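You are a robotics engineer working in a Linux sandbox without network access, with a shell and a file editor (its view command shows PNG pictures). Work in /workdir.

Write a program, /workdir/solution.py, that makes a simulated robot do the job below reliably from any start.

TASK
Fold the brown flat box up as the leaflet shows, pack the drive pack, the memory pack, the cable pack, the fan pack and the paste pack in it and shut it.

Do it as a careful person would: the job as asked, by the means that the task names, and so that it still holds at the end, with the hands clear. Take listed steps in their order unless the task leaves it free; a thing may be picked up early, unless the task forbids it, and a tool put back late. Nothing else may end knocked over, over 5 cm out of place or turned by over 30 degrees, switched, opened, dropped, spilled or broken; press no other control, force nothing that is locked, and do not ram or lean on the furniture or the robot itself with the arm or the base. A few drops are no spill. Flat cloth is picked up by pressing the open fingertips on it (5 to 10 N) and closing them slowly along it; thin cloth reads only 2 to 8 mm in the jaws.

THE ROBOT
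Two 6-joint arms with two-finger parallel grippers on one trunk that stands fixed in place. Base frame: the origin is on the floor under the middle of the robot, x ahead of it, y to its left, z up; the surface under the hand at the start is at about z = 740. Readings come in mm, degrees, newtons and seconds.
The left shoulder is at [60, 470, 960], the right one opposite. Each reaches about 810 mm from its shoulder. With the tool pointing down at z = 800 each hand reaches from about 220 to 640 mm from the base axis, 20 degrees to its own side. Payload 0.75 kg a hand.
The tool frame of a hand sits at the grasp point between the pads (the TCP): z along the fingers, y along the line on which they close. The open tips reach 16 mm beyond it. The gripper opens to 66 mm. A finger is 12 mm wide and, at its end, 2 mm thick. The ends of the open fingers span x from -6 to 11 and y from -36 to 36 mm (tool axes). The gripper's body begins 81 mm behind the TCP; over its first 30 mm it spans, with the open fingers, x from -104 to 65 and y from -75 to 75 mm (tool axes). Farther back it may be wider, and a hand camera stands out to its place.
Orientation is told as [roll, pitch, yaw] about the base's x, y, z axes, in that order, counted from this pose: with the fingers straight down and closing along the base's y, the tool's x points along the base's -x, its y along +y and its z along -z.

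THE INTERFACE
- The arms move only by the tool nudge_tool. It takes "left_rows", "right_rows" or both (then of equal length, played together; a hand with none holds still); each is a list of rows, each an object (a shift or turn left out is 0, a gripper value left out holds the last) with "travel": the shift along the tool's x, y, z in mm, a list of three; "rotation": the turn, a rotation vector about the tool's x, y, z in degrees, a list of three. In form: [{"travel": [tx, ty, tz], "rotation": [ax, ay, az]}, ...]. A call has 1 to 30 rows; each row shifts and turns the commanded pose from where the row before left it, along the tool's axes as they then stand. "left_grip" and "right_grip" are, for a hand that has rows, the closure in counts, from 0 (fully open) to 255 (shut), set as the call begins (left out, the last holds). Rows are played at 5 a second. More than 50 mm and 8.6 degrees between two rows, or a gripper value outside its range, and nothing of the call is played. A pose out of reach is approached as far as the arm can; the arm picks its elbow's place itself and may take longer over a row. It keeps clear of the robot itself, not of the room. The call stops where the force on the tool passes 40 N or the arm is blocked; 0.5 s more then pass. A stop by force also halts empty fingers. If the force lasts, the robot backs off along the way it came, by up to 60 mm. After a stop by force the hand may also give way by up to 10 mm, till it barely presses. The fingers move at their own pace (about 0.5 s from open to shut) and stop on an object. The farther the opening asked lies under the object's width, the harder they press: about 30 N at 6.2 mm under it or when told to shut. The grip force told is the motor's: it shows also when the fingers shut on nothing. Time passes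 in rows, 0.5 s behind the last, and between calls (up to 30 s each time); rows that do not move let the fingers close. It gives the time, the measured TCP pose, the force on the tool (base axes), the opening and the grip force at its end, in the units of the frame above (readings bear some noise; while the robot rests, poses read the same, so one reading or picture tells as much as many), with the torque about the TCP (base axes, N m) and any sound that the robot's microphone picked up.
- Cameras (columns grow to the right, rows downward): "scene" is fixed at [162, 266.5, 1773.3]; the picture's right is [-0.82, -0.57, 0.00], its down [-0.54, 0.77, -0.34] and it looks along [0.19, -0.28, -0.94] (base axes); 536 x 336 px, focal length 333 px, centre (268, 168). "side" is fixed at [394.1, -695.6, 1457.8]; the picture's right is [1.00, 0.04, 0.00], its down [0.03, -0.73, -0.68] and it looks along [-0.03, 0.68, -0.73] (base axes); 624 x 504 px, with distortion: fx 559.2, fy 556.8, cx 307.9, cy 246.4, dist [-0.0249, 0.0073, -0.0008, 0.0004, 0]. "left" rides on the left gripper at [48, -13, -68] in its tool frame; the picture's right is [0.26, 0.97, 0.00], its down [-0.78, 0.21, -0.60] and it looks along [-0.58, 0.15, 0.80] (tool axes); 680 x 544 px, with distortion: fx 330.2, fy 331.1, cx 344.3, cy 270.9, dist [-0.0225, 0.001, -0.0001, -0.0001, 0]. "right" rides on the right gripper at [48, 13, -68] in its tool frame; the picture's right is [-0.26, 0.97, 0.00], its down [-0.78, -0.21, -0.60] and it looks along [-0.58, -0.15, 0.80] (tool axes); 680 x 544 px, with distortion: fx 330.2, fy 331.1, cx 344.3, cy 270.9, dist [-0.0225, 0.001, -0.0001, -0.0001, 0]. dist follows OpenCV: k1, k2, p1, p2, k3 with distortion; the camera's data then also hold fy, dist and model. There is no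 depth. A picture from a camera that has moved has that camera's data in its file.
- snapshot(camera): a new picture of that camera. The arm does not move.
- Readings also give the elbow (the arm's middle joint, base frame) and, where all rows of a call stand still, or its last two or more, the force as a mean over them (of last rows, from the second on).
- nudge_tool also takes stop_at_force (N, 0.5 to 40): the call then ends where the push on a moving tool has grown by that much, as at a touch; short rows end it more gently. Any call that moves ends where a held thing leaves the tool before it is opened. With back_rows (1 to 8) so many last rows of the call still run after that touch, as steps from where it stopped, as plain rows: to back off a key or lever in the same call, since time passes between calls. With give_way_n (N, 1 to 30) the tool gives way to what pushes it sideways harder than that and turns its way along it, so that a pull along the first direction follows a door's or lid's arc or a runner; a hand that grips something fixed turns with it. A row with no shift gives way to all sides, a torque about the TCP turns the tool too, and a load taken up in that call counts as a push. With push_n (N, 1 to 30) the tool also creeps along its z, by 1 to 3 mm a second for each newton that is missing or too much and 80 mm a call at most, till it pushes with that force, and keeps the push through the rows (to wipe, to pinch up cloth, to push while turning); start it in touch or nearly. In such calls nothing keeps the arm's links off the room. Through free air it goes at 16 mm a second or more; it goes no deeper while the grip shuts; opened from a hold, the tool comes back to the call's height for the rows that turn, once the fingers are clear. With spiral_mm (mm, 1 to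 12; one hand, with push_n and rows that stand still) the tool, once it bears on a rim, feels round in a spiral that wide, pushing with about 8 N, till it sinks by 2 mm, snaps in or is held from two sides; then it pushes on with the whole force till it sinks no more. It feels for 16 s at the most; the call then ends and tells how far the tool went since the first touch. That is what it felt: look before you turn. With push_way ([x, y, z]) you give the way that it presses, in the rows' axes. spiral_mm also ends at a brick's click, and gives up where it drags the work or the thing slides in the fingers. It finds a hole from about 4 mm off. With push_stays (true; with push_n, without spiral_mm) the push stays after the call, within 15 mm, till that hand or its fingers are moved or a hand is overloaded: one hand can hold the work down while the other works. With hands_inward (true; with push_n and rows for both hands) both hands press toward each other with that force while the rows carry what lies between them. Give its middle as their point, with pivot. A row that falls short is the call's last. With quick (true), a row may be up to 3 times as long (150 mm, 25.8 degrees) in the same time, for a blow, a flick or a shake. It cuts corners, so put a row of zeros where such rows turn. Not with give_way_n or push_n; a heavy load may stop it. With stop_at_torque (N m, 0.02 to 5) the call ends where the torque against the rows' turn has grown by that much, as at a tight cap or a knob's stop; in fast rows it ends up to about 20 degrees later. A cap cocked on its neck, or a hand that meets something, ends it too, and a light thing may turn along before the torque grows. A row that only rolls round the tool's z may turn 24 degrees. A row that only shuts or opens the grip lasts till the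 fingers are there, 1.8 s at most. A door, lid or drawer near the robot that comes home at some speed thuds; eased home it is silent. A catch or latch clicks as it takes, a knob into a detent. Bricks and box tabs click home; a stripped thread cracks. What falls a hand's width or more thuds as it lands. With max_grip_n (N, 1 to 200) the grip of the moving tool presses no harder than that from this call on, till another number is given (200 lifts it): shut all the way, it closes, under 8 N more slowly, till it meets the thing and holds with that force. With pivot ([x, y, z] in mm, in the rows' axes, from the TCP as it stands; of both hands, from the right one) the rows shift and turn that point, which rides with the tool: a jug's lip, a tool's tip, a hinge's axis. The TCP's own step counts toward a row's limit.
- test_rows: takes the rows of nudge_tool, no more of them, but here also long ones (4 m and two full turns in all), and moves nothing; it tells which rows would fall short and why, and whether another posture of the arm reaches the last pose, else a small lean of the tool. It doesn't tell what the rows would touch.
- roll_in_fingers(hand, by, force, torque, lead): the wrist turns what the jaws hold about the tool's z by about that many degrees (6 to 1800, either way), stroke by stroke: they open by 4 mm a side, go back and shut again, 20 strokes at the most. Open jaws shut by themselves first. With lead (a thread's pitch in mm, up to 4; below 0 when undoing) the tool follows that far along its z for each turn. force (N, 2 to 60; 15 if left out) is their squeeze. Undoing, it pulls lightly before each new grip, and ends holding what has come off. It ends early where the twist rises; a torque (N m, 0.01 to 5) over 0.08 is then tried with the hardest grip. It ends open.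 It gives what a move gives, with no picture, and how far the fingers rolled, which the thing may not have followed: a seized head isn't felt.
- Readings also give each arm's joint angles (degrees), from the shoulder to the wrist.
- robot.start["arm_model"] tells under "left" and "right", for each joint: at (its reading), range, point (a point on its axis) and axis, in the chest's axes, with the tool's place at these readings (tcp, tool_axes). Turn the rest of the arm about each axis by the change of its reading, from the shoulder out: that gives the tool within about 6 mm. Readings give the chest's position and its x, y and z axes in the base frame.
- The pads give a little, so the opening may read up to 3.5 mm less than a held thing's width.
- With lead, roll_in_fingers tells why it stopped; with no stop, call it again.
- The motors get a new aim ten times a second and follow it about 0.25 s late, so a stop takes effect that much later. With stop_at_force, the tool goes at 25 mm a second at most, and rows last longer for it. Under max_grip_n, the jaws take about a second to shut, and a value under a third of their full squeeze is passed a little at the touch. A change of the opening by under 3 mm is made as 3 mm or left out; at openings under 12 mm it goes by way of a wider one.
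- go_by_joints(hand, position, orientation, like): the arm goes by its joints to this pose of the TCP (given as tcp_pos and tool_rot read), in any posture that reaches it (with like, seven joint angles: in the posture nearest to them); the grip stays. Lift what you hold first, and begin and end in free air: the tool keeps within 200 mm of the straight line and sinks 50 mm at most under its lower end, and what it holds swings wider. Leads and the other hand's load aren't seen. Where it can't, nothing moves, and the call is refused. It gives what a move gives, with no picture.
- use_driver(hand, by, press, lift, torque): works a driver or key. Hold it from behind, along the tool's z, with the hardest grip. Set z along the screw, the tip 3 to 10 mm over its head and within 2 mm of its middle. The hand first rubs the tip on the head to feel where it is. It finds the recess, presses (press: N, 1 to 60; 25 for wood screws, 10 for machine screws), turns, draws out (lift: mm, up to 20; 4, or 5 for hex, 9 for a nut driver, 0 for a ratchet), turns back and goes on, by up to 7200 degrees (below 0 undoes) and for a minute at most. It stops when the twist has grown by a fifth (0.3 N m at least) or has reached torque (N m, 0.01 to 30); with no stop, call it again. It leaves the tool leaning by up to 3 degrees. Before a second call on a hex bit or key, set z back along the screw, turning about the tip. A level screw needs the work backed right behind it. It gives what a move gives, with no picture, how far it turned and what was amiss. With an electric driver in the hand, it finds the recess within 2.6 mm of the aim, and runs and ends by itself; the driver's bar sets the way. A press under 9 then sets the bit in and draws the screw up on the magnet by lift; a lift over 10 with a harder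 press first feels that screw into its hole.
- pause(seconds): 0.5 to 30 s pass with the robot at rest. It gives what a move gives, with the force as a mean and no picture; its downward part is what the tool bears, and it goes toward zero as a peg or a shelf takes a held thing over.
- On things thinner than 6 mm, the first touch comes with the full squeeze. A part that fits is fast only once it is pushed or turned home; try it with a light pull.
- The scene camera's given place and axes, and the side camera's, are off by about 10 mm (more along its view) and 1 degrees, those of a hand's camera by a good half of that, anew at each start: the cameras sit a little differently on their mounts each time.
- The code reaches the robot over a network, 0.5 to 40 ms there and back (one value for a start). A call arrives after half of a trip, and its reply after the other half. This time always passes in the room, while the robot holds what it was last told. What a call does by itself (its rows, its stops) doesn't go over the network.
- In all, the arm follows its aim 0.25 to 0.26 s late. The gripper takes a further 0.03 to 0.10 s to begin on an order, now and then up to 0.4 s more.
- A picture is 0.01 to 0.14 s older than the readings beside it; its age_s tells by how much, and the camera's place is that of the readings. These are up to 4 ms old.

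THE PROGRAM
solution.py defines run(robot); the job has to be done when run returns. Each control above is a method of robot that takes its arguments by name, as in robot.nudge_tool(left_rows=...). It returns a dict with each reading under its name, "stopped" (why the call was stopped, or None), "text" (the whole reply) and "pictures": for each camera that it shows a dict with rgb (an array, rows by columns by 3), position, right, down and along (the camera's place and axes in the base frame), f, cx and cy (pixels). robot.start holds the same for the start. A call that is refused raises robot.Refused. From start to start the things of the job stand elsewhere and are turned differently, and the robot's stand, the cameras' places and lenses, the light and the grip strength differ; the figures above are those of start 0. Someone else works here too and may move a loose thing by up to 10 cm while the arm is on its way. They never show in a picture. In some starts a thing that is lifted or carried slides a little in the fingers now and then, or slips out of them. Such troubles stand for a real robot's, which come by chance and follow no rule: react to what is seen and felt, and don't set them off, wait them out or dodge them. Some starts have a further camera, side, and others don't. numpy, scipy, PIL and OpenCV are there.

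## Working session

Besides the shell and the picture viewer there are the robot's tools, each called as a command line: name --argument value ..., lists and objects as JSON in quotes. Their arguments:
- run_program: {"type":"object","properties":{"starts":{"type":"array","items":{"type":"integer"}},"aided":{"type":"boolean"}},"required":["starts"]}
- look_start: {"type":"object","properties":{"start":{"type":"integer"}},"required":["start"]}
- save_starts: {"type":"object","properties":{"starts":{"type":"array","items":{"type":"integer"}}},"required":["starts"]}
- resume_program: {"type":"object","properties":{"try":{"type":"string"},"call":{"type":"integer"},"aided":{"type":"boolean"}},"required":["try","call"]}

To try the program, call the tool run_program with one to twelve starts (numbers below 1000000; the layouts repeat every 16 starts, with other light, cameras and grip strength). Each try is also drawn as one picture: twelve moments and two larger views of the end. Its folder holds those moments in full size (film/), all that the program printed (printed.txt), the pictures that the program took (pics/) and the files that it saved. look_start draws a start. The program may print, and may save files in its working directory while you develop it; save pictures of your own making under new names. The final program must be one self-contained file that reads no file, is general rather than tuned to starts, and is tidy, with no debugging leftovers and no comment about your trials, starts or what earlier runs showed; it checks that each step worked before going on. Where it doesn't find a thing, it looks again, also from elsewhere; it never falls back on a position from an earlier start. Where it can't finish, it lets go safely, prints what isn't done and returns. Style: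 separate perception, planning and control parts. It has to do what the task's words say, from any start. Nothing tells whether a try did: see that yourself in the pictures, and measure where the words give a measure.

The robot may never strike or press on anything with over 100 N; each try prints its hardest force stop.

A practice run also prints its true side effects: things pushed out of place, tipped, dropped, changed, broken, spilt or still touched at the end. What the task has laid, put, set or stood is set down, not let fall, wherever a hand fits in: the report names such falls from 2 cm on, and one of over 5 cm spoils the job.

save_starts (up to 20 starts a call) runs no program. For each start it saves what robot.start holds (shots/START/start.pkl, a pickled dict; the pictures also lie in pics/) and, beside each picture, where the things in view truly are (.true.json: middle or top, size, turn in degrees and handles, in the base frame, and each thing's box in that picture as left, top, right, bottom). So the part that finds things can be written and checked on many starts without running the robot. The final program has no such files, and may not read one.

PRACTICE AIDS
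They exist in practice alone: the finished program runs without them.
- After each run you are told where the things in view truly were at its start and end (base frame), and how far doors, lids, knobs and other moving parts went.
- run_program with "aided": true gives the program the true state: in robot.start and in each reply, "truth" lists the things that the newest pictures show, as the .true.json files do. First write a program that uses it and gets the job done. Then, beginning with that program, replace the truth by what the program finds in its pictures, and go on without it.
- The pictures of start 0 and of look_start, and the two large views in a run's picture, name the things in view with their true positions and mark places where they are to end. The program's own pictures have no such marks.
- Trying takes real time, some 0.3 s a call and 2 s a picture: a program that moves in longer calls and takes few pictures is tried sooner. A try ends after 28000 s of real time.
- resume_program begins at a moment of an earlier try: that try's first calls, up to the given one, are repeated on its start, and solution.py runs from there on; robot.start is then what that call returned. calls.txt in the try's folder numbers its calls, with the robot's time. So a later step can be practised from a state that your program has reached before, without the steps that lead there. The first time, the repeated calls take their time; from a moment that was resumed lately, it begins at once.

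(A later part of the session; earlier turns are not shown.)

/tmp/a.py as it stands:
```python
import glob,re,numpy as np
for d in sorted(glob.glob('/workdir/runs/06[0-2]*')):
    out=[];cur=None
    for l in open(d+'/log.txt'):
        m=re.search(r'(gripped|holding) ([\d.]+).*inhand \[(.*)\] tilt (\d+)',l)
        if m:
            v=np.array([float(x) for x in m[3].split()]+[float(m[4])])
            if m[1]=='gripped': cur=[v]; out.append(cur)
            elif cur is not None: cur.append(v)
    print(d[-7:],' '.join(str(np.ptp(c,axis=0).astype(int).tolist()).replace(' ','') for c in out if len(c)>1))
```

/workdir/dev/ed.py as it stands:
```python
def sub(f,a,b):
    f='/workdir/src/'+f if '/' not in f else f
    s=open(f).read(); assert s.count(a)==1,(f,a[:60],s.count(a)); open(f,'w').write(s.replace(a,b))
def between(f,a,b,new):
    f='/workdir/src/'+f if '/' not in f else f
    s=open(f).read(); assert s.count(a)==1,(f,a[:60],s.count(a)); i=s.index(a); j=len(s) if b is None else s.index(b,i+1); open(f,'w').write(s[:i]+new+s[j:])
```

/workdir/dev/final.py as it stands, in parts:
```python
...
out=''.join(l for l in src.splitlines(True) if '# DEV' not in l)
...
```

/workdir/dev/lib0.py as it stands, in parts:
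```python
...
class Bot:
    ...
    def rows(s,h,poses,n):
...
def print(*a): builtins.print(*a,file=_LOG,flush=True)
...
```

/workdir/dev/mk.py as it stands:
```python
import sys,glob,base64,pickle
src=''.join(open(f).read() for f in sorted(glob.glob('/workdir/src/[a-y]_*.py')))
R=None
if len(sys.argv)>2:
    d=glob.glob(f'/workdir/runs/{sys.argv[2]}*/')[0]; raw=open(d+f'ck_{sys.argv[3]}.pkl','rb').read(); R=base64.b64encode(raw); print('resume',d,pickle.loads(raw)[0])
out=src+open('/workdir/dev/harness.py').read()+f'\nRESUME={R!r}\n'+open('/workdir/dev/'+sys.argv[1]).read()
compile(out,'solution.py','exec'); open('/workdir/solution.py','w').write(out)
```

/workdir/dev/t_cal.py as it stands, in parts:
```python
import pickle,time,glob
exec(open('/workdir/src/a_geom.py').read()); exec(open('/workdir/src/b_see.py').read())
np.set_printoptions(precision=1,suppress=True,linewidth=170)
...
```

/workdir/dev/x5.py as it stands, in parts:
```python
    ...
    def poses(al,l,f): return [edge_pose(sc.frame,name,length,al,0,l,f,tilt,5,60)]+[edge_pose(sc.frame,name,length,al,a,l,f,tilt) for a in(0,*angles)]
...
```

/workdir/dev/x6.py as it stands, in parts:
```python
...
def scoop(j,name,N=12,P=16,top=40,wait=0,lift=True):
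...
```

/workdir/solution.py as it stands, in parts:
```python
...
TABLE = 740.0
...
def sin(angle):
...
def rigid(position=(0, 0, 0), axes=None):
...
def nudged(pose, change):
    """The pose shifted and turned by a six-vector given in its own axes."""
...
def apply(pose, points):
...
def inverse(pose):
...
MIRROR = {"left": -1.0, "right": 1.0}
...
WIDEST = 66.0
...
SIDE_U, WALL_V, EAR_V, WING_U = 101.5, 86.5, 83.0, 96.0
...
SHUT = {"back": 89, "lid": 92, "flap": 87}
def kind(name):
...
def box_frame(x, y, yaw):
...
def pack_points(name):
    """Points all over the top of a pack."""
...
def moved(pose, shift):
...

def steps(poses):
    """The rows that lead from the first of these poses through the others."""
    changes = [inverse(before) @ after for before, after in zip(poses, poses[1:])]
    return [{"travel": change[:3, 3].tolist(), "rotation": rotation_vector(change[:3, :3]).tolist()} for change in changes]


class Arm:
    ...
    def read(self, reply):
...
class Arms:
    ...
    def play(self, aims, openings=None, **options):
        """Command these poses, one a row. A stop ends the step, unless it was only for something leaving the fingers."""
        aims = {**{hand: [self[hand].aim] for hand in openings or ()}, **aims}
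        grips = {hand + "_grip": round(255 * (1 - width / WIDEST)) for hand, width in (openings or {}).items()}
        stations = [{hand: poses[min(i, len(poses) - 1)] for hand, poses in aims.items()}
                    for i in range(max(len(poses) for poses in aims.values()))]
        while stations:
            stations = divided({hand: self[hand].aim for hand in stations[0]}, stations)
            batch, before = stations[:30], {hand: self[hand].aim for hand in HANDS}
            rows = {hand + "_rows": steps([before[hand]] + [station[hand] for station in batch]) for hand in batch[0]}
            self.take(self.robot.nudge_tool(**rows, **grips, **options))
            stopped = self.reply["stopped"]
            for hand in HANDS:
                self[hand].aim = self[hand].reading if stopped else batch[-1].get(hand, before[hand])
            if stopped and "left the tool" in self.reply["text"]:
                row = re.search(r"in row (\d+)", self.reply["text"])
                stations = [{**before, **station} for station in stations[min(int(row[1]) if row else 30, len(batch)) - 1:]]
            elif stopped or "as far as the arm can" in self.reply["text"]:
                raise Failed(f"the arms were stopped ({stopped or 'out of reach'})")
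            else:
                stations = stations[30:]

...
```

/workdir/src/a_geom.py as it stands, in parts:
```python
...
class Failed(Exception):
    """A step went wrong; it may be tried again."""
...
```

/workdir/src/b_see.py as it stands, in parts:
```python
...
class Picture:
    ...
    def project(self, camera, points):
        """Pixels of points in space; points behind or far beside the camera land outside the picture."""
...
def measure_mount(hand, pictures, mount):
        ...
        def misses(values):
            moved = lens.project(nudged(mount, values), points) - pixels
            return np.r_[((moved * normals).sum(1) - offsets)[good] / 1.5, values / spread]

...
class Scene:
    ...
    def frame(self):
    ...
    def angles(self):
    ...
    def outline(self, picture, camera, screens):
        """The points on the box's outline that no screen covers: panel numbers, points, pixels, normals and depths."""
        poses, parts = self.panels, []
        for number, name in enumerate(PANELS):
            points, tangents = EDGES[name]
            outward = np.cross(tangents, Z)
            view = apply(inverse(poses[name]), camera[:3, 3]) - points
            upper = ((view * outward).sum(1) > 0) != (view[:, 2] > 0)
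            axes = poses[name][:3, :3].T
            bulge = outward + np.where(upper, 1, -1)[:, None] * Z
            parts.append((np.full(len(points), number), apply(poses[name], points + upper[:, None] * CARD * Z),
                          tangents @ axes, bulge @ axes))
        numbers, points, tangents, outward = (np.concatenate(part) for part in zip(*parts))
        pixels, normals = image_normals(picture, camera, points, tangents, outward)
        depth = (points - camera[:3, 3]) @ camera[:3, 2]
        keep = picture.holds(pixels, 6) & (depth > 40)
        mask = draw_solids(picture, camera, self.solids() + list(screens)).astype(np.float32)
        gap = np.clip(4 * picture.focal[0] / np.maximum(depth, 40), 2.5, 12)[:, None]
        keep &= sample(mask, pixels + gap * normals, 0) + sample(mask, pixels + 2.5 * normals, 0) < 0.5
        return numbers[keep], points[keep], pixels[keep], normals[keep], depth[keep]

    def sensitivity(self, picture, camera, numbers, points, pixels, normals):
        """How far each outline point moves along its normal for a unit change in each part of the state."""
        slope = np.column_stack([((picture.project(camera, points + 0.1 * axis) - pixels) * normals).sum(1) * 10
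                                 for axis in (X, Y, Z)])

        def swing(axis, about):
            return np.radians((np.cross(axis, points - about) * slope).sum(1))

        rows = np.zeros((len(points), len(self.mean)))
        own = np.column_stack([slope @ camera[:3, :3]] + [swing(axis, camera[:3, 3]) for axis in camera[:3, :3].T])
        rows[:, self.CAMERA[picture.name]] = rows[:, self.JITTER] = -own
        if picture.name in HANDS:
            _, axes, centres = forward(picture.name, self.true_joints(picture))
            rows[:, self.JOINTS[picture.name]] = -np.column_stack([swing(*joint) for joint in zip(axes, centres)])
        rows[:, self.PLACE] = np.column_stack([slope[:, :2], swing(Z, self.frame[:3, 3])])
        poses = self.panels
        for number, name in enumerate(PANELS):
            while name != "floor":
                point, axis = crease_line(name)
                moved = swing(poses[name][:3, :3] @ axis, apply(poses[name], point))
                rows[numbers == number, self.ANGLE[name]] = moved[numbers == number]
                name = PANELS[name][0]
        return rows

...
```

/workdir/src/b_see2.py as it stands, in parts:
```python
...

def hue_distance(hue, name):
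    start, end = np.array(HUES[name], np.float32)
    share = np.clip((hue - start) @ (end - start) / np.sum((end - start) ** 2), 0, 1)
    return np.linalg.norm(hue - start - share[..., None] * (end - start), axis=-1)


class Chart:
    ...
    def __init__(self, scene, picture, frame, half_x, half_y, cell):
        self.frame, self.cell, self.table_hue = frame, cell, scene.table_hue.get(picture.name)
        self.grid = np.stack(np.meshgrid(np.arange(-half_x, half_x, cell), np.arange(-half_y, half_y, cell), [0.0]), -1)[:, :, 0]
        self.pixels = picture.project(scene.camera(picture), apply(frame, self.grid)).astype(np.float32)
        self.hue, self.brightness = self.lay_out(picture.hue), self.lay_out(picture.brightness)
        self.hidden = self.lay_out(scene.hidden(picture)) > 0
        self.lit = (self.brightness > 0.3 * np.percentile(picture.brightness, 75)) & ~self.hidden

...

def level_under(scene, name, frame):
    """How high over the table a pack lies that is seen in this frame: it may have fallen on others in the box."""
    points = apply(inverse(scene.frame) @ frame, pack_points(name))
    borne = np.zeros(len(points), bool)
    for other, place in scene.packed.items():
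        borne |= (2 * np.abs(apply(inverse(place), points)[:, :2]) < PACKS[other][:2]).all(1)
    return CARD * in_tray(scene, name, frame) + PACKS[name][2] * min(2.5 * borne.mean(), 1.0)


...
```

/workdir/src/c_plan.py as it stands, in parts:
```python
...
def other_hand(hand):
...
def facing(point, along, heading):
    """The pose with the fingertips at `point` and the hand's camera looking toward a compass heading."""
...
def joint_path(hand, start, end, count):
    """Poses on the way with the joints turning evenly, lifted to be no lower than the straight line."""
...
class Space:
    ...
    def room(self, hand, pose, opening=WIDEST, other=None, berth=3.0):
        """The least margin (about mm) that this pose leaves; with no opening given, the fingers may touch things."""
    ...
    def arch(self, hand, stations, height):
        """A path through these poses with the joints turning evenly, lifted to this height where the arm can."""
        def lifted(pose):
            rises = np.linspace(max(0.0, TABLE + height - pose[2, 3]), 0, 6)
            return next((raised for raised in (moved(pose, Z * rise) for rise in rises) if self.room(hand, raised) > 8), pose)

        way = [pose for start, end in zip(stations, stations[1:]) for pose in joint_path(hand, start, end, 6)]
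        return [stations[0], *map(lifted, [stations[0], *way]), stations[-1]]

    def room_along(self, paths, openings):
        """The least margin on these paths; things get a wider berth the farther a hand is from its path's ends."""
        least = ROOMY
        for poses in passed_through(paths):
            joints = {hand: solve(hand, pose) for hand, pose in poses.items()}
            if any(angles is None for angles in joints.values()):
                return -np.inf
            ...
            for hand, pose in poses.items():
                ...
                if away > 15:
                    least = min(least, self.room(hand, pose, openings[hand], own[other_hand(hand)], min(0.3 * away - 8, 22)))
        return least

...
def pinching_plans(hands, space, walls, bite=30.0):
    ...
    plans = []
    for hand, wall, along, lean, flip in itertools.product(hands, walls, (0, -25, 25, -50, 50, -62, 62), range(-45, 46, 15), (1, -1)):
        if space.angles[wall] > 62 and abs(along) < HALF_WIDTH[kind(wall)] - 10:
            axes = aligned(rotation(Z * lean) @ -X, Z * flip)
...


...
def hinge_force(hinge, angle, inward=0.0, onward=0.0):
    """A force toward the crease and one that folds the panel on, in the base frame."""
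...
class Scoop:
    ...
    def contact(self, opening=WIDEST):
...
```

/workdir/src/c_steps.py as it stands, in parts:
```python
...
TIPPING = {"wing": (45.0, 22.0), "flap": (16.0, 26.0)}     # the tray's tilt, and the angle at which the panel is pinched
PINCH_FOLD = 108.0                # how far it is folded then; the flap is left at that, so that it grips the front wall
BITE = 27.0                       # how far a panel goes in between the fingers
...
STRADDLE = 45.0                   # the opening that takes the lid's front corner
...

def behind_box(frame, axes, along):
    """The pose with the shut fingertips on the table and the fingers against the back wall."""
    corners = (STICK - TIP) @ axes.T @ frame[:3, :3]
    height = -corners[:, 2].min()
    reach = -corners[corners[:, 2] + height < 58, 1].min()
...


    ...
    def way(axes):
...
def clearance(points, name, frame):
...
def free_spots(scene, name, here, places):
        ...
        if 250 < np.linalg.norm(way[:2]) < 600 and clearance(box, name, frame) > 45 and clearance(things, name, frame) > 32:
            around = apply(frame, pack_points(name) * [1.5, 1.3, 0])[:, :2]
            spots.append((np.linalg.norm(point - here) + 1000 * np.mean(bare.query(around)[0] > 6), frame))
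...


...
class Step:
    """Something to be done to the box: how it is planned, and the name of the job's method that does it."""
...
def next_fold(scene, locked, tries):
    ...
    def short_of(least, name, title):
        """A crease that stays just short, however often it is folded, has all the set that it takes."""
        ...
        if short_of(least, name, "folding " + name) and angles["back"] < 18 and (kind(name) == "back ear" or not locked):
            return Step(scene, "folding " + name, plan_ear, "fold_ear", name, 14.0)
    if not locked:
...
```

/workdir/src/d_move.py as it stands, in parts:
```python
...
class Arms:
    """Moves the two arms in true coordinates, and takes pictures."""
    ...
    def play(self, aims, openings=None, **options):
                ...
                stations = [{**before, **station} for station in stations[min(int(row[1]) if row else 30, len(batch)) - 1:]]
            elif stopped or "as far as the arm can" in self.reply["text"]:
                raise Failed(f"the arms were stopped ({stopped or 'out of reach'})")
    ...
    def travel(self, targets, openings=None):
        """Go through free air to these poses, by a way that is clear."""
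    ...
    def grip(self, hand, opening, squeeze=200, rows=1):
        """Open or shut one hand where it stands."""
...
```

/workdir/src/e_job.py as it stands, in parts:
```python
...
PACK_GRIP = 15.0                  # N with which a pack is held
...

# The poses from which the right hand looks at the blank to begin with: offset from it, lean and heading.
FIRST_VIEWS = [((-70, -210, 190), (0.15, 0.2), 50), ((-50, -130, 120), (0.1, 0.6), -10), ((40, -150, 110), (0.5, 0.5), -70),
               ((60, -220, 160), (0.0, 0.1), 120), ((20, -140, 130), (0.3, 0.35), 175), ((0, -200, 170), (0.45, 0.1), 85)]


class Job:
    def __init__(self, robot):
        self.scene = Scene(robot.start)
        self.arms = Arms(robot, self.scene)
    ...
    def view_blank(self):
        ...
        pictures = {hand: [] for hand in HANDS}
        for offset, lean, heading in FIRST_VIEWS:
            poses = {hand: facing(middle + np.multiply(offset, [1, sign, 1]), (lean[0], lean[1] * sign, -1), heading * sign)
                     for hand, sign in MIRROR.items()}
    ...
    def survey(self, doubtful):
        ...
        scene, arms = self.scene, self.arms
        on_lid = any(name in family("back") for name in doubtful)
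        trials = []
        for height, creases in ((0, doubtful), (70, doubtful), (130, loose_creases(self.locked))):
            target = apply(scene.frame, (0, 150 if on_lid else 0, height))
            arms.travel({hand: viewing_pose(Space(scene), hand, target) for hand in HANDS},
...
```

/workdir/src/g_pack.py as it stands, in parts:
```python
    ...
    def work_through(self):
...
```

```bash
cd /workdir && cp -r src /tmp/src_bak && python3 - <<'E'
import re,glob
exec(open('/workdir/dev/ed.py').read())
for f in glob.glob('src/*.py'):
    s=open(f).read()
    s=re.sub(r'\boffsets\(name\)','spots_along(name)',s)
    s=s.replace('def steps(poses)','def rows_through(poses)').replace('"_rows": steps(','"_rows": rows_through(')
    open(f,'w').write(s)
sub('b_see.py','''            moved = lens.project(nudged(mount, values), points) - pixels
            return np.r_[((moved * normals)''','''            drift = lens.project(nudged(mount, values), points) - pixels
            return np.r_[((drift * normals)''')
sub('b_see.py','''                moved = swing(poses[name][:3, :3] @ axis, apply(poses[name], point))
                rows[numbers == number, self.ANGLE[name]] = moved[numbers == number]''','''                rates = swing(poses[name][:3, :3] @ axis, apply(poses[name], point))
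                rows[numbers == number, self.ANGLE[name]] = rates[numbers == number]''')
sub('b_see.py','        gap = np.clip(4 *','        beyond = np.clip(4 *'); sub('b_see.py','pixels + gap * normals','pixels + beyond * normals')
sub('e_job.py','        on_lid = any(','        at_lid = any('); sub('e_job.py','150 if on_lid else','150 if at_lid else')
sub('c_steps.py','def spots_along(name):\n','def spots_along(name):\n    """How far from the middle of its crease a panel may be worked."""\n')
E
cat > dev/wrap.py <<'E'
import glob,ast,io,tokenize
W=120
for f in sorted(glob.glob('/workdir/src/*.py')):
    text=open(f).read(); out=[]; stack=[]
    for l in text.split('\n'):
        cands=[]; q=None; i=0; doc=l.strip().startswith('"""')
        while i<len(l) and not doc:
            c=l[i]
            if q:
                if c==q: q=None
            elif c in '"\'': q=c
            elif c=='#': break
            elif c in '([{': stack.append(i+1)
            elif c in ')]}':
                if stack: stack.pop()
            elif stack and c==' ' and l[:i].strip():
                r=l[i+1:]
                kindof=0 if r.startswith('for ') else 1 if r.startswith(('if ','else ')) else 1 if l[i-1]==',' else 2 if r.startswith(('+ ','and ','or ','- ','& ')) else None
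                if kindof is not None and i<=W and stack[-1]+len(r)<=W and not (l[i-1]==',' and ' for ' in l[stack[-1]:i] and ' in ' not in l[l.rfind(' for ',0,i):i]): cands.append((len(stack)*3+kindof,-i,stack[-1]))
            i+=1
        if len(l)>W and '# DEV' not in l:
            if cands and not stack:
                _,i,ind=min(cands); i=-i; out+= [l[:i],' '*ind+l[i+1:]]; continue
            print(f[13:],len(out)+1,l)
        out.append(l)
    open(f,'w').write('\n'.join(out))
E
python3 dev/final.py >/dev/null; cp solution.py /tmp/a.py; python3 dev/wrap.py; python3 dev/final.py; python3 -c "
import ast;print(ast.dump(ast.parse(open('/tmp/a.py').read()))==ast.dump(ast.parse(open('solution.py').read())))"; diff /tmp/a.py solution.py | grep '^>' | cut -c2-
```

```text
b_see.py 10         self.in_hand, self.arms = in_hand, arms       # solids that stand in the view: in the tool's frame, in the base's
b_see.py 312         """How much a picture looks like card (1) or table (0), nan where it can't be told; and masks of sure card and table."""
b_see.py 349         """Marks for the points in view on these panels' cut edges: up to 0.55 where an edge shows, below 0 where none does."""
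b_see2.py 6 HUES = {"table": ((0, 0), (-0.03, 0.03)), "card": ((0.37, -0.38), (0.41, -0.44)), "paste": ((0.19, -0.11), (0.23, -0.15)),
b_see2.py 61         """Where, and turned how, the means of some layers under their stencils add up to most: that sum and the frame."""
c_steps.py 93 # The inner finger's way: radius and angle about the crease, then about the ridge with the hand's tilt, opening and push.
c_steps.py 137     """The pinches on the front wall that go with these plans, and from which the hand can also take some later poses."""
c_steps.py 264     """One hand pushes the lid over while the other, leaning out of its way, holds the tray and then tucks the flap in."""
d_move.py 135         """Command these poses, one a row. A stop ends the step, unless it was only for something leaving the fingers."""
d_move.py 189         """Set the tool down on something at about this pose, and lean on it from the height at which it comes to rest."""
e_job.py 15 FIRST_VIEWS = [((-70, -210, 190), (0.15, 0.2), 50), ((-50, -130, 120), (0.1, 0.6), -10), ((40, -150, 110), (0.5, 0.5), -70),
e_job.py 64             poses = {hand: facing(middle + np.multiply(offset, [1, sign, 1]), (lean[0], lean[1] * sign, -1), heading * sign)
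e_job.py 98         self.arms.travel({hand: facing((x, -sign * y, TABLE + 250), -Z, -sign * heading) for hand, sign in MIRROR.items()},
e_job.py 111         """Refresh the box's place from the scene camera and those of these hands; it must still lie about as believed."""
f_fold.py 234         """Press the pinched side down and lean it inward, so that its ear lies low enough for the wall to roll over it."""
f_fold.py 261         self.work(plan, [(plan.scoop.at(hinge @ rigid(X * outward), 74, 90, 0, 40, WIDEST), hinge_force(hinge, 90, 0, push))
2791 lines; 16 over 120; longest 128
True
 LEAFLET = np.array([(share * 144, y, share * 260) for share in np.linspace(0, 1, 16)
                     for y in np.linspace(-210, 210, 22)])
     return np.array([(x, y, height) for x in np.linspace(-width, width, 5) / 2
                      for y in np.linspace(-length, length, 9) / 2])
         self.mount = {hand: inverse(read_pose(start, hand)) @ Picture(hand, start["pictures"][hand]).given
                       for hand in HANDS}
             mask |= draw_solids(picture, nudged(self.mount[picture.name], self.mean[self.CAMERA[picture.name]]),
                                 picture.in_hand)
             sure = [((np.abs(score - value) < 0.28) & (light > least)).astype(np.float32)
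                     for value, least in ((1.02, 0.1), (0, 0.3))]
 WORKTOP = box_frame(480, 0,
                     0), 330, 670          # the middle and half the size of the part of the table that is searched
         self.grid = np.stack(np.meshgrid(np.arange(-half_x, half_x, cell), np.arange(-half_y, half_y, cell), [0.0]),
                              -1)[:, :, 0]
           "back": [{"back": back, "lid": lid, "flap": 62} for back in range(0, 91, 9) for lid in range(0, 82, 9)]
           + [SHUT]}
     return bool((np.abs(apply(inverse(scene.frame) @ frame, pack_points(name))[:, :2]) < (SIDE_U + 4,
                                                                                           WALL_V + 4)).all())
             return next((raised for raised in (moved(pose, Z * rise) for rise in rises) if self.room(hand, raised) > 8),
                         pose)
                     least = min(least,
                                 self.room(hand, pose, openings[hand], own[other_hand(hand)], min(0.3 * away - 8, 22)))
                 paths = {hand: self.arch(hand, [starts[hand], *[parked(hand)] * detour, end], height)
                          for hand, end in ends.items()}
     for hand, wall, along, lean, flip in itertools.product(hands, walls, (0, -25, 25, -50, 50, -62, 62),
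                                                            range(-45, 46, 15), (1, -1)):
 TIPPING = {"wing": (45.0, 22.0),
            "flap": (16.0, 26.0)}     # the tray's tilt, and the angle at which the panel is pinched
     return frame @ rigid(point + X * scoop.along + Z * 4.5 * abs(sin(scoop.lean)) - axes @ scoop.contact(STRADDLE),
                          axes)
         tucks.append(Plan(hand, [plan.hold.poses[-1], *poses], 0.2 * abs(lean) + 0.05 * abs(along), STRADDLE,
                           scoop=scoop))
         return [moved(start, Z * 70), start, *(on_lid(frame, axes, *step)[0] for step in RAISING[2::2]),
                 behind_lid(frame, axes)]
         plans.append(Plan(plan.hand, [*way, moved(way[-1], Z * 70)], plan.penalty + ROOMY - plan.room, PINCH,
                           hold=plan))
     return [scene.frame @ rigid((u * (1 - 0.1 * layer), 0, CARD + sum(pile)))
             for u, pile in piles.items() if len(pile) == layer]
         if 250 < np.linalg.norm(way[:2]) < 600 and clearance(box, name, frame) > 45 and clearance(things, name,
                                                                                                   frame) > 32:
     grid = itertools.product((400, 418, 436), (-120, -95, -70, -45, -20, 5, 30, 55),
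                              (-28, -21, -14, -7, 0, 7, 14, 21, 28))
             step.wishes[0].extend((functools.partial(plan_sweep, name=name), {far: 23, twin(far): 48})
                                   for name in SIDES)
         if short_of(least, name,
                     "folding " + name) and angles["back"] < 18 and (kind(name) == "back ear" or not locked):
     return [{"travel": change[:3, 3].tolist(), "rotation": rotation_vector(change[:3, :3]).tolist()}
             for change in changes]
             rows = {hand + "_rows": rows_through([before[hand]] + [station[hand] for station in batch])
                     for hand in batch[0]}
                 stations = [{**before, **station}
                             for station in stations[min(int(row[1]) if row else 30, len(batch)) - 1:]]
             poses = [between(*path[leg:leg + 2], (i + 1) / count) for leg, count in enumerate(counts)
                      for i in range(count)]
             aims[hand] = [arm.aim_for(after, after - before, push)
                           for before, after, push in zip(joints, joints[1:], pushes)]
             paths = Space(self.scene).route(starts, targets,
                                             {hand: openings.get(hand, self.opening(hand)) for hand in HANDS})
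                ((60, -220, 160), (0.0, 0.1), 120), ((20, -140, 130), (0.3, 0.35), 175),
                ((0, -200, 170), (0.45, 0.1), 85)]
         self.work(plan, [(scoop.at(pivot, reach - 1, 0), hinge_force(pivot, 0, push) - Z * 4)
                          for push in (2, EDGE_PUSH)], 2.0)
                    hand: [pinching_panel(space, name, plan.scoop, 90 + share * (first - 90), share)
                           for share in shares]}, 15.0)
         arms.move({plan.hand: [scoop.at(hinge, length + 10, start, 40), scoop.at(hinge, length + 10, start, 4)]},
                   free=True)
         arms.move({holder: tipped(Space(scene), "flap") @ inverse(frame) @ down, hand: under_lid(frame, plan.axes, 50)},
                   12.0)
         self.work(tuck, [astride(lid, (0, -WALL_V, 65), 0, down)
                          for lid, down in ((83, 3), (91, 6), (91, 15), (91, 15))], 4.0)
```

```bash
cd /workdir && python3 - <<'E'
exec(open('/workdir/dev/ed.py').read())
sub('b_see.py',"# solids that stand in the view: in the tool's frame, in the base's","# solids in the view: in the tool's frame, and in the base's")
sub('b_see.py',"How much a picture looks like card (1) or table (0), nan where it can't be told; and masks of sure card and table.","How much a picture looks like card (1) or table (0), or nan; and masks of sure card and sure table.")
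sub('b_see.py',"Marks for the points in view on these panels' cut edges: up to 0.55 where an edge shows, below 0 where none does.","Marks for the points in view on these panels' cut edges: up to 0.55 where an edge shows, else below 0.")
between('b_see2.py','HUES = {','SHINE = ','''HUES = {"table": ((0, 0), (-0.03, 0.03)), "card": ((0.37, -0.38), (0.41, -0.44)),
        "paste": ((0.19, -0.11), (0.23, -0.15)), "drive": ((-0.03, 0.2), (-0.4, 0.45)),
        "memory": ((-0.36, -0.24), (-0.4, -0.65)), "cable": ((0.37, -0.58), (0.42, -1.7)),
        "fan": ((0.9, 0.15), (1.1, -0.3))}
''')
between('b_see2.py','WORKTOP = box','\n\n\ndef hue_distance','WORKTOP = box_frame(480, 0, 0), 330, 670          # the middle and half the size of the searched part of the table')
between('b_see2.py','        self.grid = np.stack','        self.pixels = ','''        xs, ys = np.arange(-half_x, half_x, cell), np.arange(-half_y, half_y, cell)
        self.grid = np.stack(np.meshgrid(xs, ys, [0.0]), -1)[:, :, 0]
''')
sub('b_see2.py','''for back in range(0, 91, 9) for lid in range(0, 82, 9)]
          + [SHUT]}''','''for back in range(0, 91, 9)
                   for lid in range(0, 82, 9)] + [SHUT]}''')
between('b_see2.py','    return bool((np.abs(apply(inverse(scene.frame)','\n\n\ndef level_under','''    points = apply(inverse(scene.frame) @ frame, pack_points(name))
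    return bool((np.abs(points[:, :2]) < (SIDE_U + 4, WALL_V + 4)).all())''')
sub('b_see2.py',"Where, and turned how, the means of some layers under their stencils add up to most: that sum and the frame.","The greatest sum of some layers' means under their stencils, and the frame in which it is found.")
between('c_plan.py','            return next((raised for raised','\n\n        way = [pose for start','''            higher = (moved(pose, Z * rise) for rise in rises)
            return next((raised for raised in higher if self.room(hand, raised) > 8), pose)''')
between('c_plan.py','                    least = min(least,\n','        return least','''                    berth = min(0.3 * away - 8, 22)
                    least = min(least, self.room(hand, pose, openings[hand], own[other_hand(hand)], berth))
''')
between('c_plan.py','    for hand, wall, along, lean, flip in','        if space.angles[wall]','''    for hand, wall, along, lean, flip in itertools.product(
            hands, walls, (0, -25, 25, -50, 50, -62, 62), range(-45, 46, 15), (1, -1)):
''')
between('c_steps.py','TIPPING = {','PINCH_FOLD = ','''# The tray's tilt, and the angle at which the panel is pinched.
TIPPING = {"wing": (45.0, 22.0), "flap": (16.0, 26.0)}
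''')
between('c_steps.py','    return frame @ rigid(point + X * scoop.along','\n\n\ndef behind_box','''    fingertip = point + X * scoop.along + Z * 4.5 * abs(sin(scoop.lean))
    return frame @ rigid(fingertip - axes @ scoop.contact(STRADDLE), axes)''')
between('c_steps.py','        if 250 < np.linalg.norm(way[:2]) < 600','            around = apply','''        in_reach = 250 < np.linalg.norm(way[:2]) < 600
        if in_reach and clearance(box, name, frame) > 45 and clearance(things, name, frame) > 32:
''')
between('c_steps.py','        if short_of(least, name,\n','            return Step(scene, "folding','''        uncovered = angles["back"] < 18 and (kind(name) == "back ear" or not locked)
        if uncovered and short_of(least, name, "folding " + name):
''')
sub('c_steps.py',"# The inner finger's way: radius and angle about the crease, then about the ridge with the hand's tilt, opening and push.\nFRONT_SWEEP = [(88, 22), (88, 45), (88, 70), (90, 90)]\n","# The inner finger's way about the crease: radius and angle.\nFRONT_SWEEP = [(88, 22), (88, 45), (88, 70), (90, 90)]\n# And about the ridge: radius and angle, with the hand's tilt, opening and push.\n")
sub('c_steps.py',"The pinches on the front wall that go with these plans, and from which the hand can also take some later poses.","The pinches on the front wall that go with these plans, and from which the hand reaches its later poses.")
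sub('c_steps.py',"One hand pushes the lid over while the other, leaning out of its way, holds the tray and then tucks the flap in.","One hand pushes the lid over; the other, leaning out of its way, holds the tray and then tucks the flap in.")
sub('d_move.py',"Command these poses, one a row. A stop ends the step, unless it was only for something leaving the fingers.","Command these poses, one a row. A stop ends the step, unless it was for something leaving the fingers.")
sub('d_move.py',"Set the tool down on something at about this pose, and lean on it from the height at which it comes to rest.","Set the tool down on something at about this pose, and press from the height at which it comes to rest.")
between('d_move.py','                stations = [{**before, **station}','            elif stopped or','''                played = min(int(row[1]) if row else 30, len(batch)) - 1
                stations = [{**before, **station} for station in stations[played:]]
''')
between('e_job.py','\n# The poses from which the right hand looks','\n\nclass Job','''# The poses from which the right hand looks at the blank to begin with: offset from it, lean and heading.
FIRST_VIEWS = [((-70, -210, 190), (0.15, 0.2), 50), ((-50, -130, 120), (0.1, 0.6), -10),
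               ((40, -150, 110), (0.5, 0.5), -70), ((60, -220, 160), (0.0, 0.1), 120),
               ((20, -140, 130), (0.3, 0.35), 175), ((0, -200, 170), (0.45, 0.1), 85)]
''')
sub('e_job.py','''        for offset, lean, heading in FIRST_VIEWS:
            poses = {hand: facing(middle + np.multiply(offset, [1, sign, 1]), (lean[0], lean[1] * sign, -1), heading * sign)''','''        for (x, y, z), (ahead, aside), heading in FIRST_VIEWS:
            poses = {hand: facing(middle + (x, y * sign, z), (ahead, aside * sign, -1), heading * sign)''')
sub('e_job.py','''        self.arms.travel({hand: facing((x, -sign * y, TABLE + 250), -Z, -sign * heading) for hand, sign in MIRROR.items()},
                         openings=''','''        poses = {hand: facing((x, -sign * y, TABLE + 250), -Z, -sign * heading) for hand, sign in MIRROR.items()}
        self.arms.travel(poses, openings=''')
sub('e_job.py',"Refresh the box's place from the scene camera and those of these hands; it must still lie about as believed.","Refresh the box's place from the scene camera and these hands' own; it must still lie about as believed.")
sub('f_fold.py',"Press the pinched side down and lean it inward, so that its ear lies low enough for the wall to roll over it.","Press the pinched side down and inward, so that its ear lies low enough for the wall to roll over it.")
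sub('f_fold.py','''74, 90, 0, 40, WIDEST), hinge_force(hinge, 90, 0, push))''','''74, 90, 0, 40, WIDEST),
                          hinge_force(hinge, 90, 0, push))''')
E
python3 dev/final.py; grep -n -A3 -B3 'The poses from which the right' solution.py | cut -c1-130; grep -n '^# ====' solution.py; sed -n '/^def plan_shutting/,/^def box_way/p' solution.py | tail -14
```

```text
2792 lines; 0 over 120; longest 120
2078-FOUND = 0.38                      # the score from which on a match is taken for a pack
2079-SETTING = 5.0                     # s for which a crease is held over, to take its set
2080-
2081:# The poses from which the right hand looks at the blank to begin with: offset from it, lean and heading.
2082-FIRST_VIEWS = [((-70, -210, 190), (0.15, 0.2), 50), ((-50, -130, 120), (0.1, 0.6), -10),
2083-               ((40, -150, 110), (0.5, 0.5), -70), ((60, -220, 160), (0.0, 0.1), 120),
2084-               ((20, -140, 130), (0.3, 0.35), 175), ((0, -200, 170), (0.45, 0.1), 85)]
36:# ============================================================ geometry
108:# ============================================================ the arms
174:# ============================================================ the box
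265:# ============================================================ the packs and the leaflet
282:# ============================================================ perception
967:# ============================================================ planning
1842:# ============================================================ control
2071:# ============================================================ the job
        hold.room = min(hold.room, *(covered.room(hold.hand, pose, 18.0) for pose in hold.poses[:1] + hold.poses[2:]))
    holds = [hold for hold in holds if hold.room > 0]
    for _ in range(4):
        plan = paired(plans, holds)
        if plan is None:
            return None
        plan.tuck = plan_tuck(scene, plan)
        if plan.tuck is not None:
            return plan
        plans.remove(plan)
    return None


def box_way(start, end):
```

```bash
cd /workdir && grep -E '^CK|^>>|^pick' runs/066_start55/log.txt | tail -16 | cut -c1-60 | tr '\n' ';'; cat > dev/y5.py <<'E'
def main(j):
    j.doubtful=None
    todo={'drive':0.0,'cable':0.5,'paste':0.0,'fan':1.0}
    tr=Arms.travel
    def travel(self,targets,openings=None):
        c=self.scene.carried
        for h,n in list(c.items()):
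            if n in todo and h in targets:
                s=todo.pop(n)
                if s: tr(self,{h:joint_path(h,self[h].goal,targets[h],2)[0] if s<1 else targets[h]})
                self.grip(h,66,PACK_GRIP,rows=3); self.grip(h,0,PACK_GRIP,rows=6); log('EMULATED DROP',n)
        tr(self,targets,openings)
    Arms.travel=travel
    tf=Job.tuck_flap; once=[1]
    def tuck(self,plan,frame):
        if once: once.pop(); raise Failed('emulated')
        tf(self,plan,frame)
    Job.tuck_flap=tuck
    try: j.work_through(); log('DONE',SPY.clock,SPY.n,SPY.pics)
    except GivenUp as e: log('GIVEN UP',e)
E
ck=$(grep -B1 -m1 '^pick drive' runs/066_start55/log.txt | head -1); echo; echo $ck
```

```text
CK 16 399;>> raising wing- worth 13.9;CK 17 423;>> raising the lid worth 36.7;CK 18 448;pick drive left lean -30 23.8;CK 19 473;pick memory left lean 10 21.4;CK 20 494;pick cable right lean 10 35.3;CK 21 511;pick fan right lean 0 40.0;CK 22 529;pick paste left lean 30 34.0;CK 23 555;>> shutting the lid worth 21.9;
[454] see drive 0.85 [588.1 349. 162. ] true [583.0, 351.0, 748.0] -17.0 tilt 0
```

```bash
cd /workdir && python3 dev/mk.py y5.py 066_start55 18
```

```text
resume /workdir/runs/066_start55/ 448
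```

resume_program --try "066_start55" --call 448 --aided true

```text
start 55: the program ran to its end; ended at 1155 s after 325 calls; force stops 0; side effects: order fan was dropped, not set down; fan pack was let fall 11 cm into its place; picture: runs/068_start55/film.png
truly, at the start (base frame, mm): brown flat box middle [439.0, -99.0, 741.0], turned 3.0 degrees; drive pack middle [583.0, 351.0, 748.0], turned -17.0 degrees; brown flat box inside top [439.0, -97.0, 743.0], turned 3.0 degrees; memory pack middle [423.0, 327.0, 748.0], turned -133.0 degrees; cable pack middle [607.0, -329.0, 749.0], turned -16.0 degrees; fan pack middle [461.0, -379.0, 749.0], turned -83.0 degrees; paste pack middle [405.0, 466.0, 749.0], turned 15.0 degrees; brown flat box front wall middle [445.0, -212.0, 741.0], turned to -0.0 degrees (shut 90.0, open 0.0); brown flat box left front ear middle [317.0, -218.0, 741.0], turned to -0.0 degrees (shut 90.0, open 0.0); brown flat box left side middle [311.0, -105.0, 741.0], turned to 0.0 degrees (shut 90.0, open 0.0); brown flat box wall top middle [446.0, -242.0, 741.0], turned to -0.0 degrees (shut 90.0, open 0.0); brown flat box inner wall middle [448.0, -271.0, 741.0], turned to -0.0 degrees (shut 90.0, open 0.0); brown flat box back wall middle [434.0, 14.0, 741.0], turned to -0.0 degrees (shut 90.0, open 0.0); brown flat box left lid wing middle [311.0, 120.0, 741.0], turned to 0.0 degrees (shut 90.0, open 0.0); brown flat box right front ear middle [573.0, -205.0, 741.0], turned to -0.0 degrees (shut 90.0, open 0.0); brown flat box left back ear middle [306.0, 7.0, 741.0], turned to 0.0 degrees (shut 90.0, open 0.0)
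truly, at the end (base frame, mm): brown flat box middle [423.0, -66.0, 741.0], turned 3.0 degrees; drive pack middle [420.0, -70.0, 751.0], turned -178.0 degrees; brown flat box inside top [422.0, -64.0, 743.0], turned 3.0 degrees; memory pack middle [367.0, -67.0, 751.0], turned 3.0 degrees; cable pack middle [477.0, -60.0, 752.0], turned 1.0 degrees; fan pack middle [370.0, -64.0, 768.0], turned -177.0 degrees; paste pack middle [426.0, -71.0, 769.0], turned 3.0 degrees; brown flat box wall top middle [427.0, -149.0, 795.0], turned to 87.6 degrees (shut 90.0, open 0.0); brown flat box left front ear middle [354.0, -153.0, 768.0], turned to 89.6 degrees (shut 90.0, open 0.0); brown flat box front wall middle [427.0, -153.0, 768.0], turned to 89.5 degrees (shut 90.0, open 0.0); brown flat box inner wall middle [426.0, -145.0, 769.0], turned to 91.7 degrees (shut 90.0, open 0.0); brown flat box left side middle [321.0, -71.0, 768.0], turned to 89.1 degrees (shut 90.0, open 0.0)
truly, parts that move: brown flat box front wall turns from 90 (shut) to 0 (open) degrees: -0 at the start, -0 to 90.5 on the way, 89.5 at the end; brown flat box left front ear turns from 90 (shut) to 0 (open) degrees: -0 at the start, -34.4 to 147.9 on the way, 89.6 at the end; brown flat box left side turns from 90 (shut) to 0 (open) degrees: 0 at the start, 0 to 147.6 on the way, 89.1 at the end; brown flat box wall top turns from 90 (shut) to 0 (open) degrees: -0 at the start, -0.1 to 97.2 on the way, 87.6 at the end; brown flat box inner wall turns from 90 (shut) to 0 (open) degrees: -0 at the start, -0 to 111.6 on the way, 91.7 at the end; brown flat box back wall turns from 90 (shut) to 0 (open) degrees: -0 at the start, -0 to 90.7 on the way, 80.6 at the end; brown flat box left lid wing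 turns from 90 (shut) to 0 (open) degrees: 0 at the start, 0 to 157 on the way, 91.7 at the end; brown flat box right front ear turns from 90 (shut) to 0 (open) degrees: -0 at the start, -75 to 152.5 on the way, 89.7 at the end
```

```bash
cd /workdir && grep -E 'EMUL|FAILED|GIVEN|DONE|^>>|^packed|find|NOFIT' runs/068_start55/log.txt | cut -c1-130; sed -n '/>> shutting/,$p' runs/068_start55/log.txt | grep -v '^      ' | sed -E 's/ (fwall|innerwall|walltop|[-+]side|[-+]fear)=-?[0-9]+//g' | cut -c1-190
```

```text
EMULATED DROP drive
FAILED: the drive pack slipped out of the fingers
find drive 0.6 [585. 341. 160.]
FAILED: the left hand can't reach far enough
packed drive [ 1.5 -3.5  1. ] true [422.0, -71.0, 751.0] -179.0 tilt 0
packed memory [-60.5   2.5 179.5] true [361.0, -65.0, 751.0] 1.0 tilt 0
EMULATED DROP cable
FAILED: the cable pack slipped out of the fingers
find cable 0.6 [ 555. -193.  170.]
packed cable [ 59.    1.  179.5] true [475.0, -63.0, 752.0] 0.0 tilt 0
EMULATED DROP fan
FAILED: the fan pack slipped out of the fingers
find fan 0.5 [346.2 -71.7   0. ]
packed fan [-53.1   4.5 -88.5] true [368.0, -66.0, 768.0] -178.0 tilt 0
EMULATED DROP paste
FAILED: the paste pack slipped out of the fingers
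find paste 0.7 [408. 458.  10.]
packed paste [ 1.5 -8.5 -0.5] true [423.0, -74.0, 769.0] 2.0 tilt 0
>> shutting the lid worth 24.1
FAILED: emulated
[685] t=1055 SURVEY NOFIT [197 417  -4] e [-226.4  483.5   -6.5] mf 0.000 m -0.06/24 ridge=60(88) inner=105(92) back=34 lid=3(32) 
[689] t=1058 SURVEY NOFIT [ 429 -175    2] e [   6.  -109.3   -1. ] mf 0.220 m -0.23/455 ridge=60(88) inner=105(92) back=44 lid=-7
[693] t=1061 SURVEY NOFIT [ 427 -165    1] e [  4.3 -99.   -1.6] mf 0.192 m -0.05/492 ridge=60(88) inner=105(92) back=30 lid=16(32
>> move for shutting the lid [196.6 417.5  -3.5] -> [418. -45.   7.] None
[696] NOFIT [-224.5  502.4   -4.1] mf 0.095 m -0.63/44
FAILED: the box isn't where it was
FAILED: the arms were stopped (stopped in row 9 (left hand): the arm was blocked (arm near the robot's body); the commanded pose i
FAILED: the arms were stopped (out of reach)
FAILED: the arms were stopped (out of reach)
FAILED: the arms were stopped (out of reach)
FAILED: the arms were stopped (out of reach)
FAILED: the arms were stopped (out of reach)
FAILED: the arms were stopped (out of reach)
FAILED: the arms were stopped (out of reach)
FAILED: the arms were stopped (out of reach)
FAILED: the arms were stopped (out of reach)
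FAILED: the arms were stopped (out of reach)
FAILED: the arms were stopped (out of reach)
GIVEN UP getting over this: the arms were stopped (out of reach)
>> shutting the lid worth 24.1
left room 20.0 pen 0.0 hold front 9.6 5.5
[665]   look est-true [ 0.9 -5.2 -0.7] mf 0.000 m 0.22/306
[670]   look est-true [ 1.1 -4.7 -0.7] mf 0.000 m 0.22/246
[673] close (420, -65, 741, 2, 0) -wing=92 lid=45 flap=58 +wing=96
[675] left (421, -64, 741, 2, 0) bwall=91 -bear=97 -wing=92 lid=45 flap=58 +bear=97 +wing=96
[676] ajar (421, -64, 741, 2, 0) bwall=91 -bear=97 -wing=92 lid=66 flap=58 +bear=97 +wing=96
FAILED: emulated
[676] failed (421, -64, 741, 2, 0) bwall=91 -bear=97 -wing=92 lid=66 flap=58 +bear=97 +wing=96
[685] t=1055 SURVEY NOFIT [197 417  -4] e [-226.4  483.5   -6.5] mf 0.000 m -0.06/24 ridge=60(88) inner=105(92) back=34 lid=3(32) flap=57(58) wing+=97 wing-=93(92)
[689] t=1058 SURVEY NOFIT [ 429 -175    2] e [   6.  -109.3   -1. ] mf 0.220 m -0.23/455 ridge=60(88) inner=105(92) back=44 lid=-7(32) flap=62(58) wing+=97 wing-=92(92)
[693] t=1061 SURVEY NOFIT [ 427 -165    1] e [  4.3 -99.   -1.6] mf 0.192 m -0.05/492 ridge=60(88) inner=105(92) back=30 lid=16(32) flap=107(58) be+=-3 wing+=118(96) be-=-5(97) wing-=72(92)
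CK 39 693
>> move for shutting the lid [196.6 417.5  -3.5] -> [418. -45.   7.] None
carry left side+ [196.6 417.5  -3.5] -> [418. -45.   7.] 10.9 10.0
[696] NOFIT [-224.5  502.4   -4.1] mf 0.095 m -0.63/44
FAILED: the box isn't where it was
[696] failed (423, -66, 741, 3, 0) -wing=92 lid=32 flap=58
  !! 702 ["left hand out of reach, approached as far as the arm can: row 9 (row 9: the arm would meet the robot's body; short by 22.0 mm and 5.0 degrees)", "stopped in row 9 (left hand): the
FAILED: the arms were stopped (stopped in row 9 (left hand): the arm was blocked (arm near the robot's body); the commanded pose is now the measured one)
[702] failed (423, -66, 741, 3, 0)
  !! 708 ["left hand out of reach, approached as far as the arm can: row 3 (row 3: the arm would meet the robot's body; short by 19.0 mm and 4.0 degrees)"]
FAILED: the arms were stopped (out of reach)
[708] failed (423, -66, 741, 3, 0)
  !! 714 ["left hand out of reach, approached as far as the arm can: row 3 (row 3: the arm would meet the robot's body; short by 6.0 mm and 1.0 degrees)"]
FAILED: the arms were stopped (out of reach)
[714] failed (423, -66, 741, 3, 0)
  !! 720 ["left hand out of reach, approached as far as the arm can: row 3 (row 3: the arm would meet the robot's body; short by 5.0 mm and 0.0 degrees)"]
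FAILED: the arms were stopped (out of reach)
[720] failed (423, -66, 741, 3, 0)
  !! 726 ["left hand out of reach, approached as far as the arm can: row 3 (row 3: the arm would meet the robot's body; short by 6.0 mm and 0.0 degrees)"]
FAILED: the arms were stopped (out of reach)
[726] failed (423, -66, 741, 3, 0)
  !! 732 ["left hand out of reach, approached as far as the arm can: row 3 (row 3: the arm would meet the robot's body; short by 7.0 mm and 0.0 degrees)"]
FAILED: the arms were stopped (out of reach)
[732] failed (423, -66, 741, 3, 0)
  !! 738 ["left hand out of reach, approached as far as the arm can: row 3 (row 3: the arm would meet the robot's body; short by 5.0 mm and 0.0 degrees)"]
FAILED: the arms were stopped (out of reach)
[738] failed (423, -66, 741, 3, 0)
  !! 744 ["left hand out of reach, approached as far as the arm can: row 3 (row 3: the arm would meet the robot's body; short by 8.0 mm and 0.0 degrees)"]
FAILED: the arms were stopped (out of reach)
[744] failed (423, -66, 741, 3, 0)
  !! 750 ["left hand out of reach, approached as far as the arm can: row 3 (row 3: the arm would meet the robot's body; short by 5.0 mm and 0.0 degrees)"]
FAILED: the arms were stopped (out of reach)
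[750] failed (423, -66, 741, 3, 0)
  !! 756 ["left hand out of reach, approached as far as the arm can: row 3 (row 3: the arm would meet the robot's body; short by 6.0 mm and 0.0 degrees)"]
FAILED: the arms were stopped (out of reach)
[756] failed (423, -66, 741, 3, 0)
  !! 762 ["left hand out of reach, approached as far as the arm can: row 3 (row 3: the arm would meet the robot's body; short by 6.0 mm and 0.0 degrees)"]
FAILED: the arms were stopped (out of reach)
[762] failed (423, -66, 741, 3, 0)
  !! 768 ["left hand out of reach, approached as far as the arm can: row 3 (row 3: the arm would meet the robot's body; short by 5.0 mm and 0.0 degrees)"]
FAILED: the arms were stopped (out of reach)
[768] failed (423, -66, 741, 3, 0)
GIVEN UP getting over this: the arms were stopped (out of reach)
```

```bash
cd /workdir
cut -c1-220 dev/sv.py | head -30; ls runs/06[36]_*/d_*survey.pkl | wc -l; ls runs/068_start55/*survey*; grep -l 'SURVEY NOFIT' runs/0[56]*/log.txt | tr '\n' ' '; grep -E '^CK' runs/068_start55/log.txt | tail -3
```

```text
exec(open('/workdir/dev/pl.py').read())
def load(f):
    D=pickle.load(open(f,'rb')); s=Scene.__new__(Scene); vars(s).update(D['scene'])
    pics=[Picture(c,{**d,'rgb':cv2.imdecode(d['rgb'],1)},d.get('in_hand',hand_solids(66) if c in HANDS else ()),d.get('arms',())) for c,d in D['pics']]
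    return D,s,pics
def overlay(s,p,others=(),w=640,crop=False):
    im=(255*(np.clip(p.rgb[...,::-1],0,255)/255)**.7).astype(np.uint8).copy(); k=1; o=np.zeros(2)
    if p.name=='scene' or crop:
        px=p.project(s.camera(p),np.vstack(s.solids())); lo=np.clip(px.min(0)-15,0,p.size-20).astype(int); hi=np.clip(px.max(0)+15,lo+20,p.size).astype(int)
        im=im[lo[1]:hi[1],lo[0]:hi[0]]; o=lo
    k=min(w/im.shape[1],w*.8/im.shape[0]); im=cv2.resize(im,None,fx=k,fy=k,interpolation=cv2.INTER_CUBIC)
    for t,col in [(s,(0,255,255))]+[(x,(255,0,255)) for x in others]:
        cam=t.camera(p)
        for n,pose in t.panels.items():
            pts=apply(pose,EDGES[n][0]+Z*1.5); ok=(pts-cam[:3,3])@cam[:3,2]>30
            for x in ((p.project(cam,pts[ok])-o+.5)*k-.5).astype(int): cv2.circle(im,tuple(map(int,x)),1 if w>500 else 0,col,-1)
    out=np.zeros((int(w*.8),w,3),np.uint8); out[:im.shape[0],:im.shape[1]]=im[:out.shape[0],:w]; return out
def sheet(ims,f,cols=3):
    ims=ims+[ims[0]*0]*(-len(ims)%cols); cv2.imwrite(f,np.vstack([np.hstack(ims[i:i+cols]) for i in range(0,len(ims),cols)]))
480
runs/068_start55/d_0473_survey.pkl
runs/068_start55/d_0492_survey.pkl
runs/068_start55/d_0555_survey.pkl
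runs/068_start55/d_0595_survey.pkl
runs/068_start55/d_0634_survey.pkl
runs/068_start55/d_0661_survey.pkl
runs/068_start55/d_0685_survey.pkl
runs/068_start55/d_0689_survey.pkl
runs/068_start55/d_0693_survey.pkl
runs/068_start55/log.txt CK 35 634
CK 37 661
CK 39 693
```

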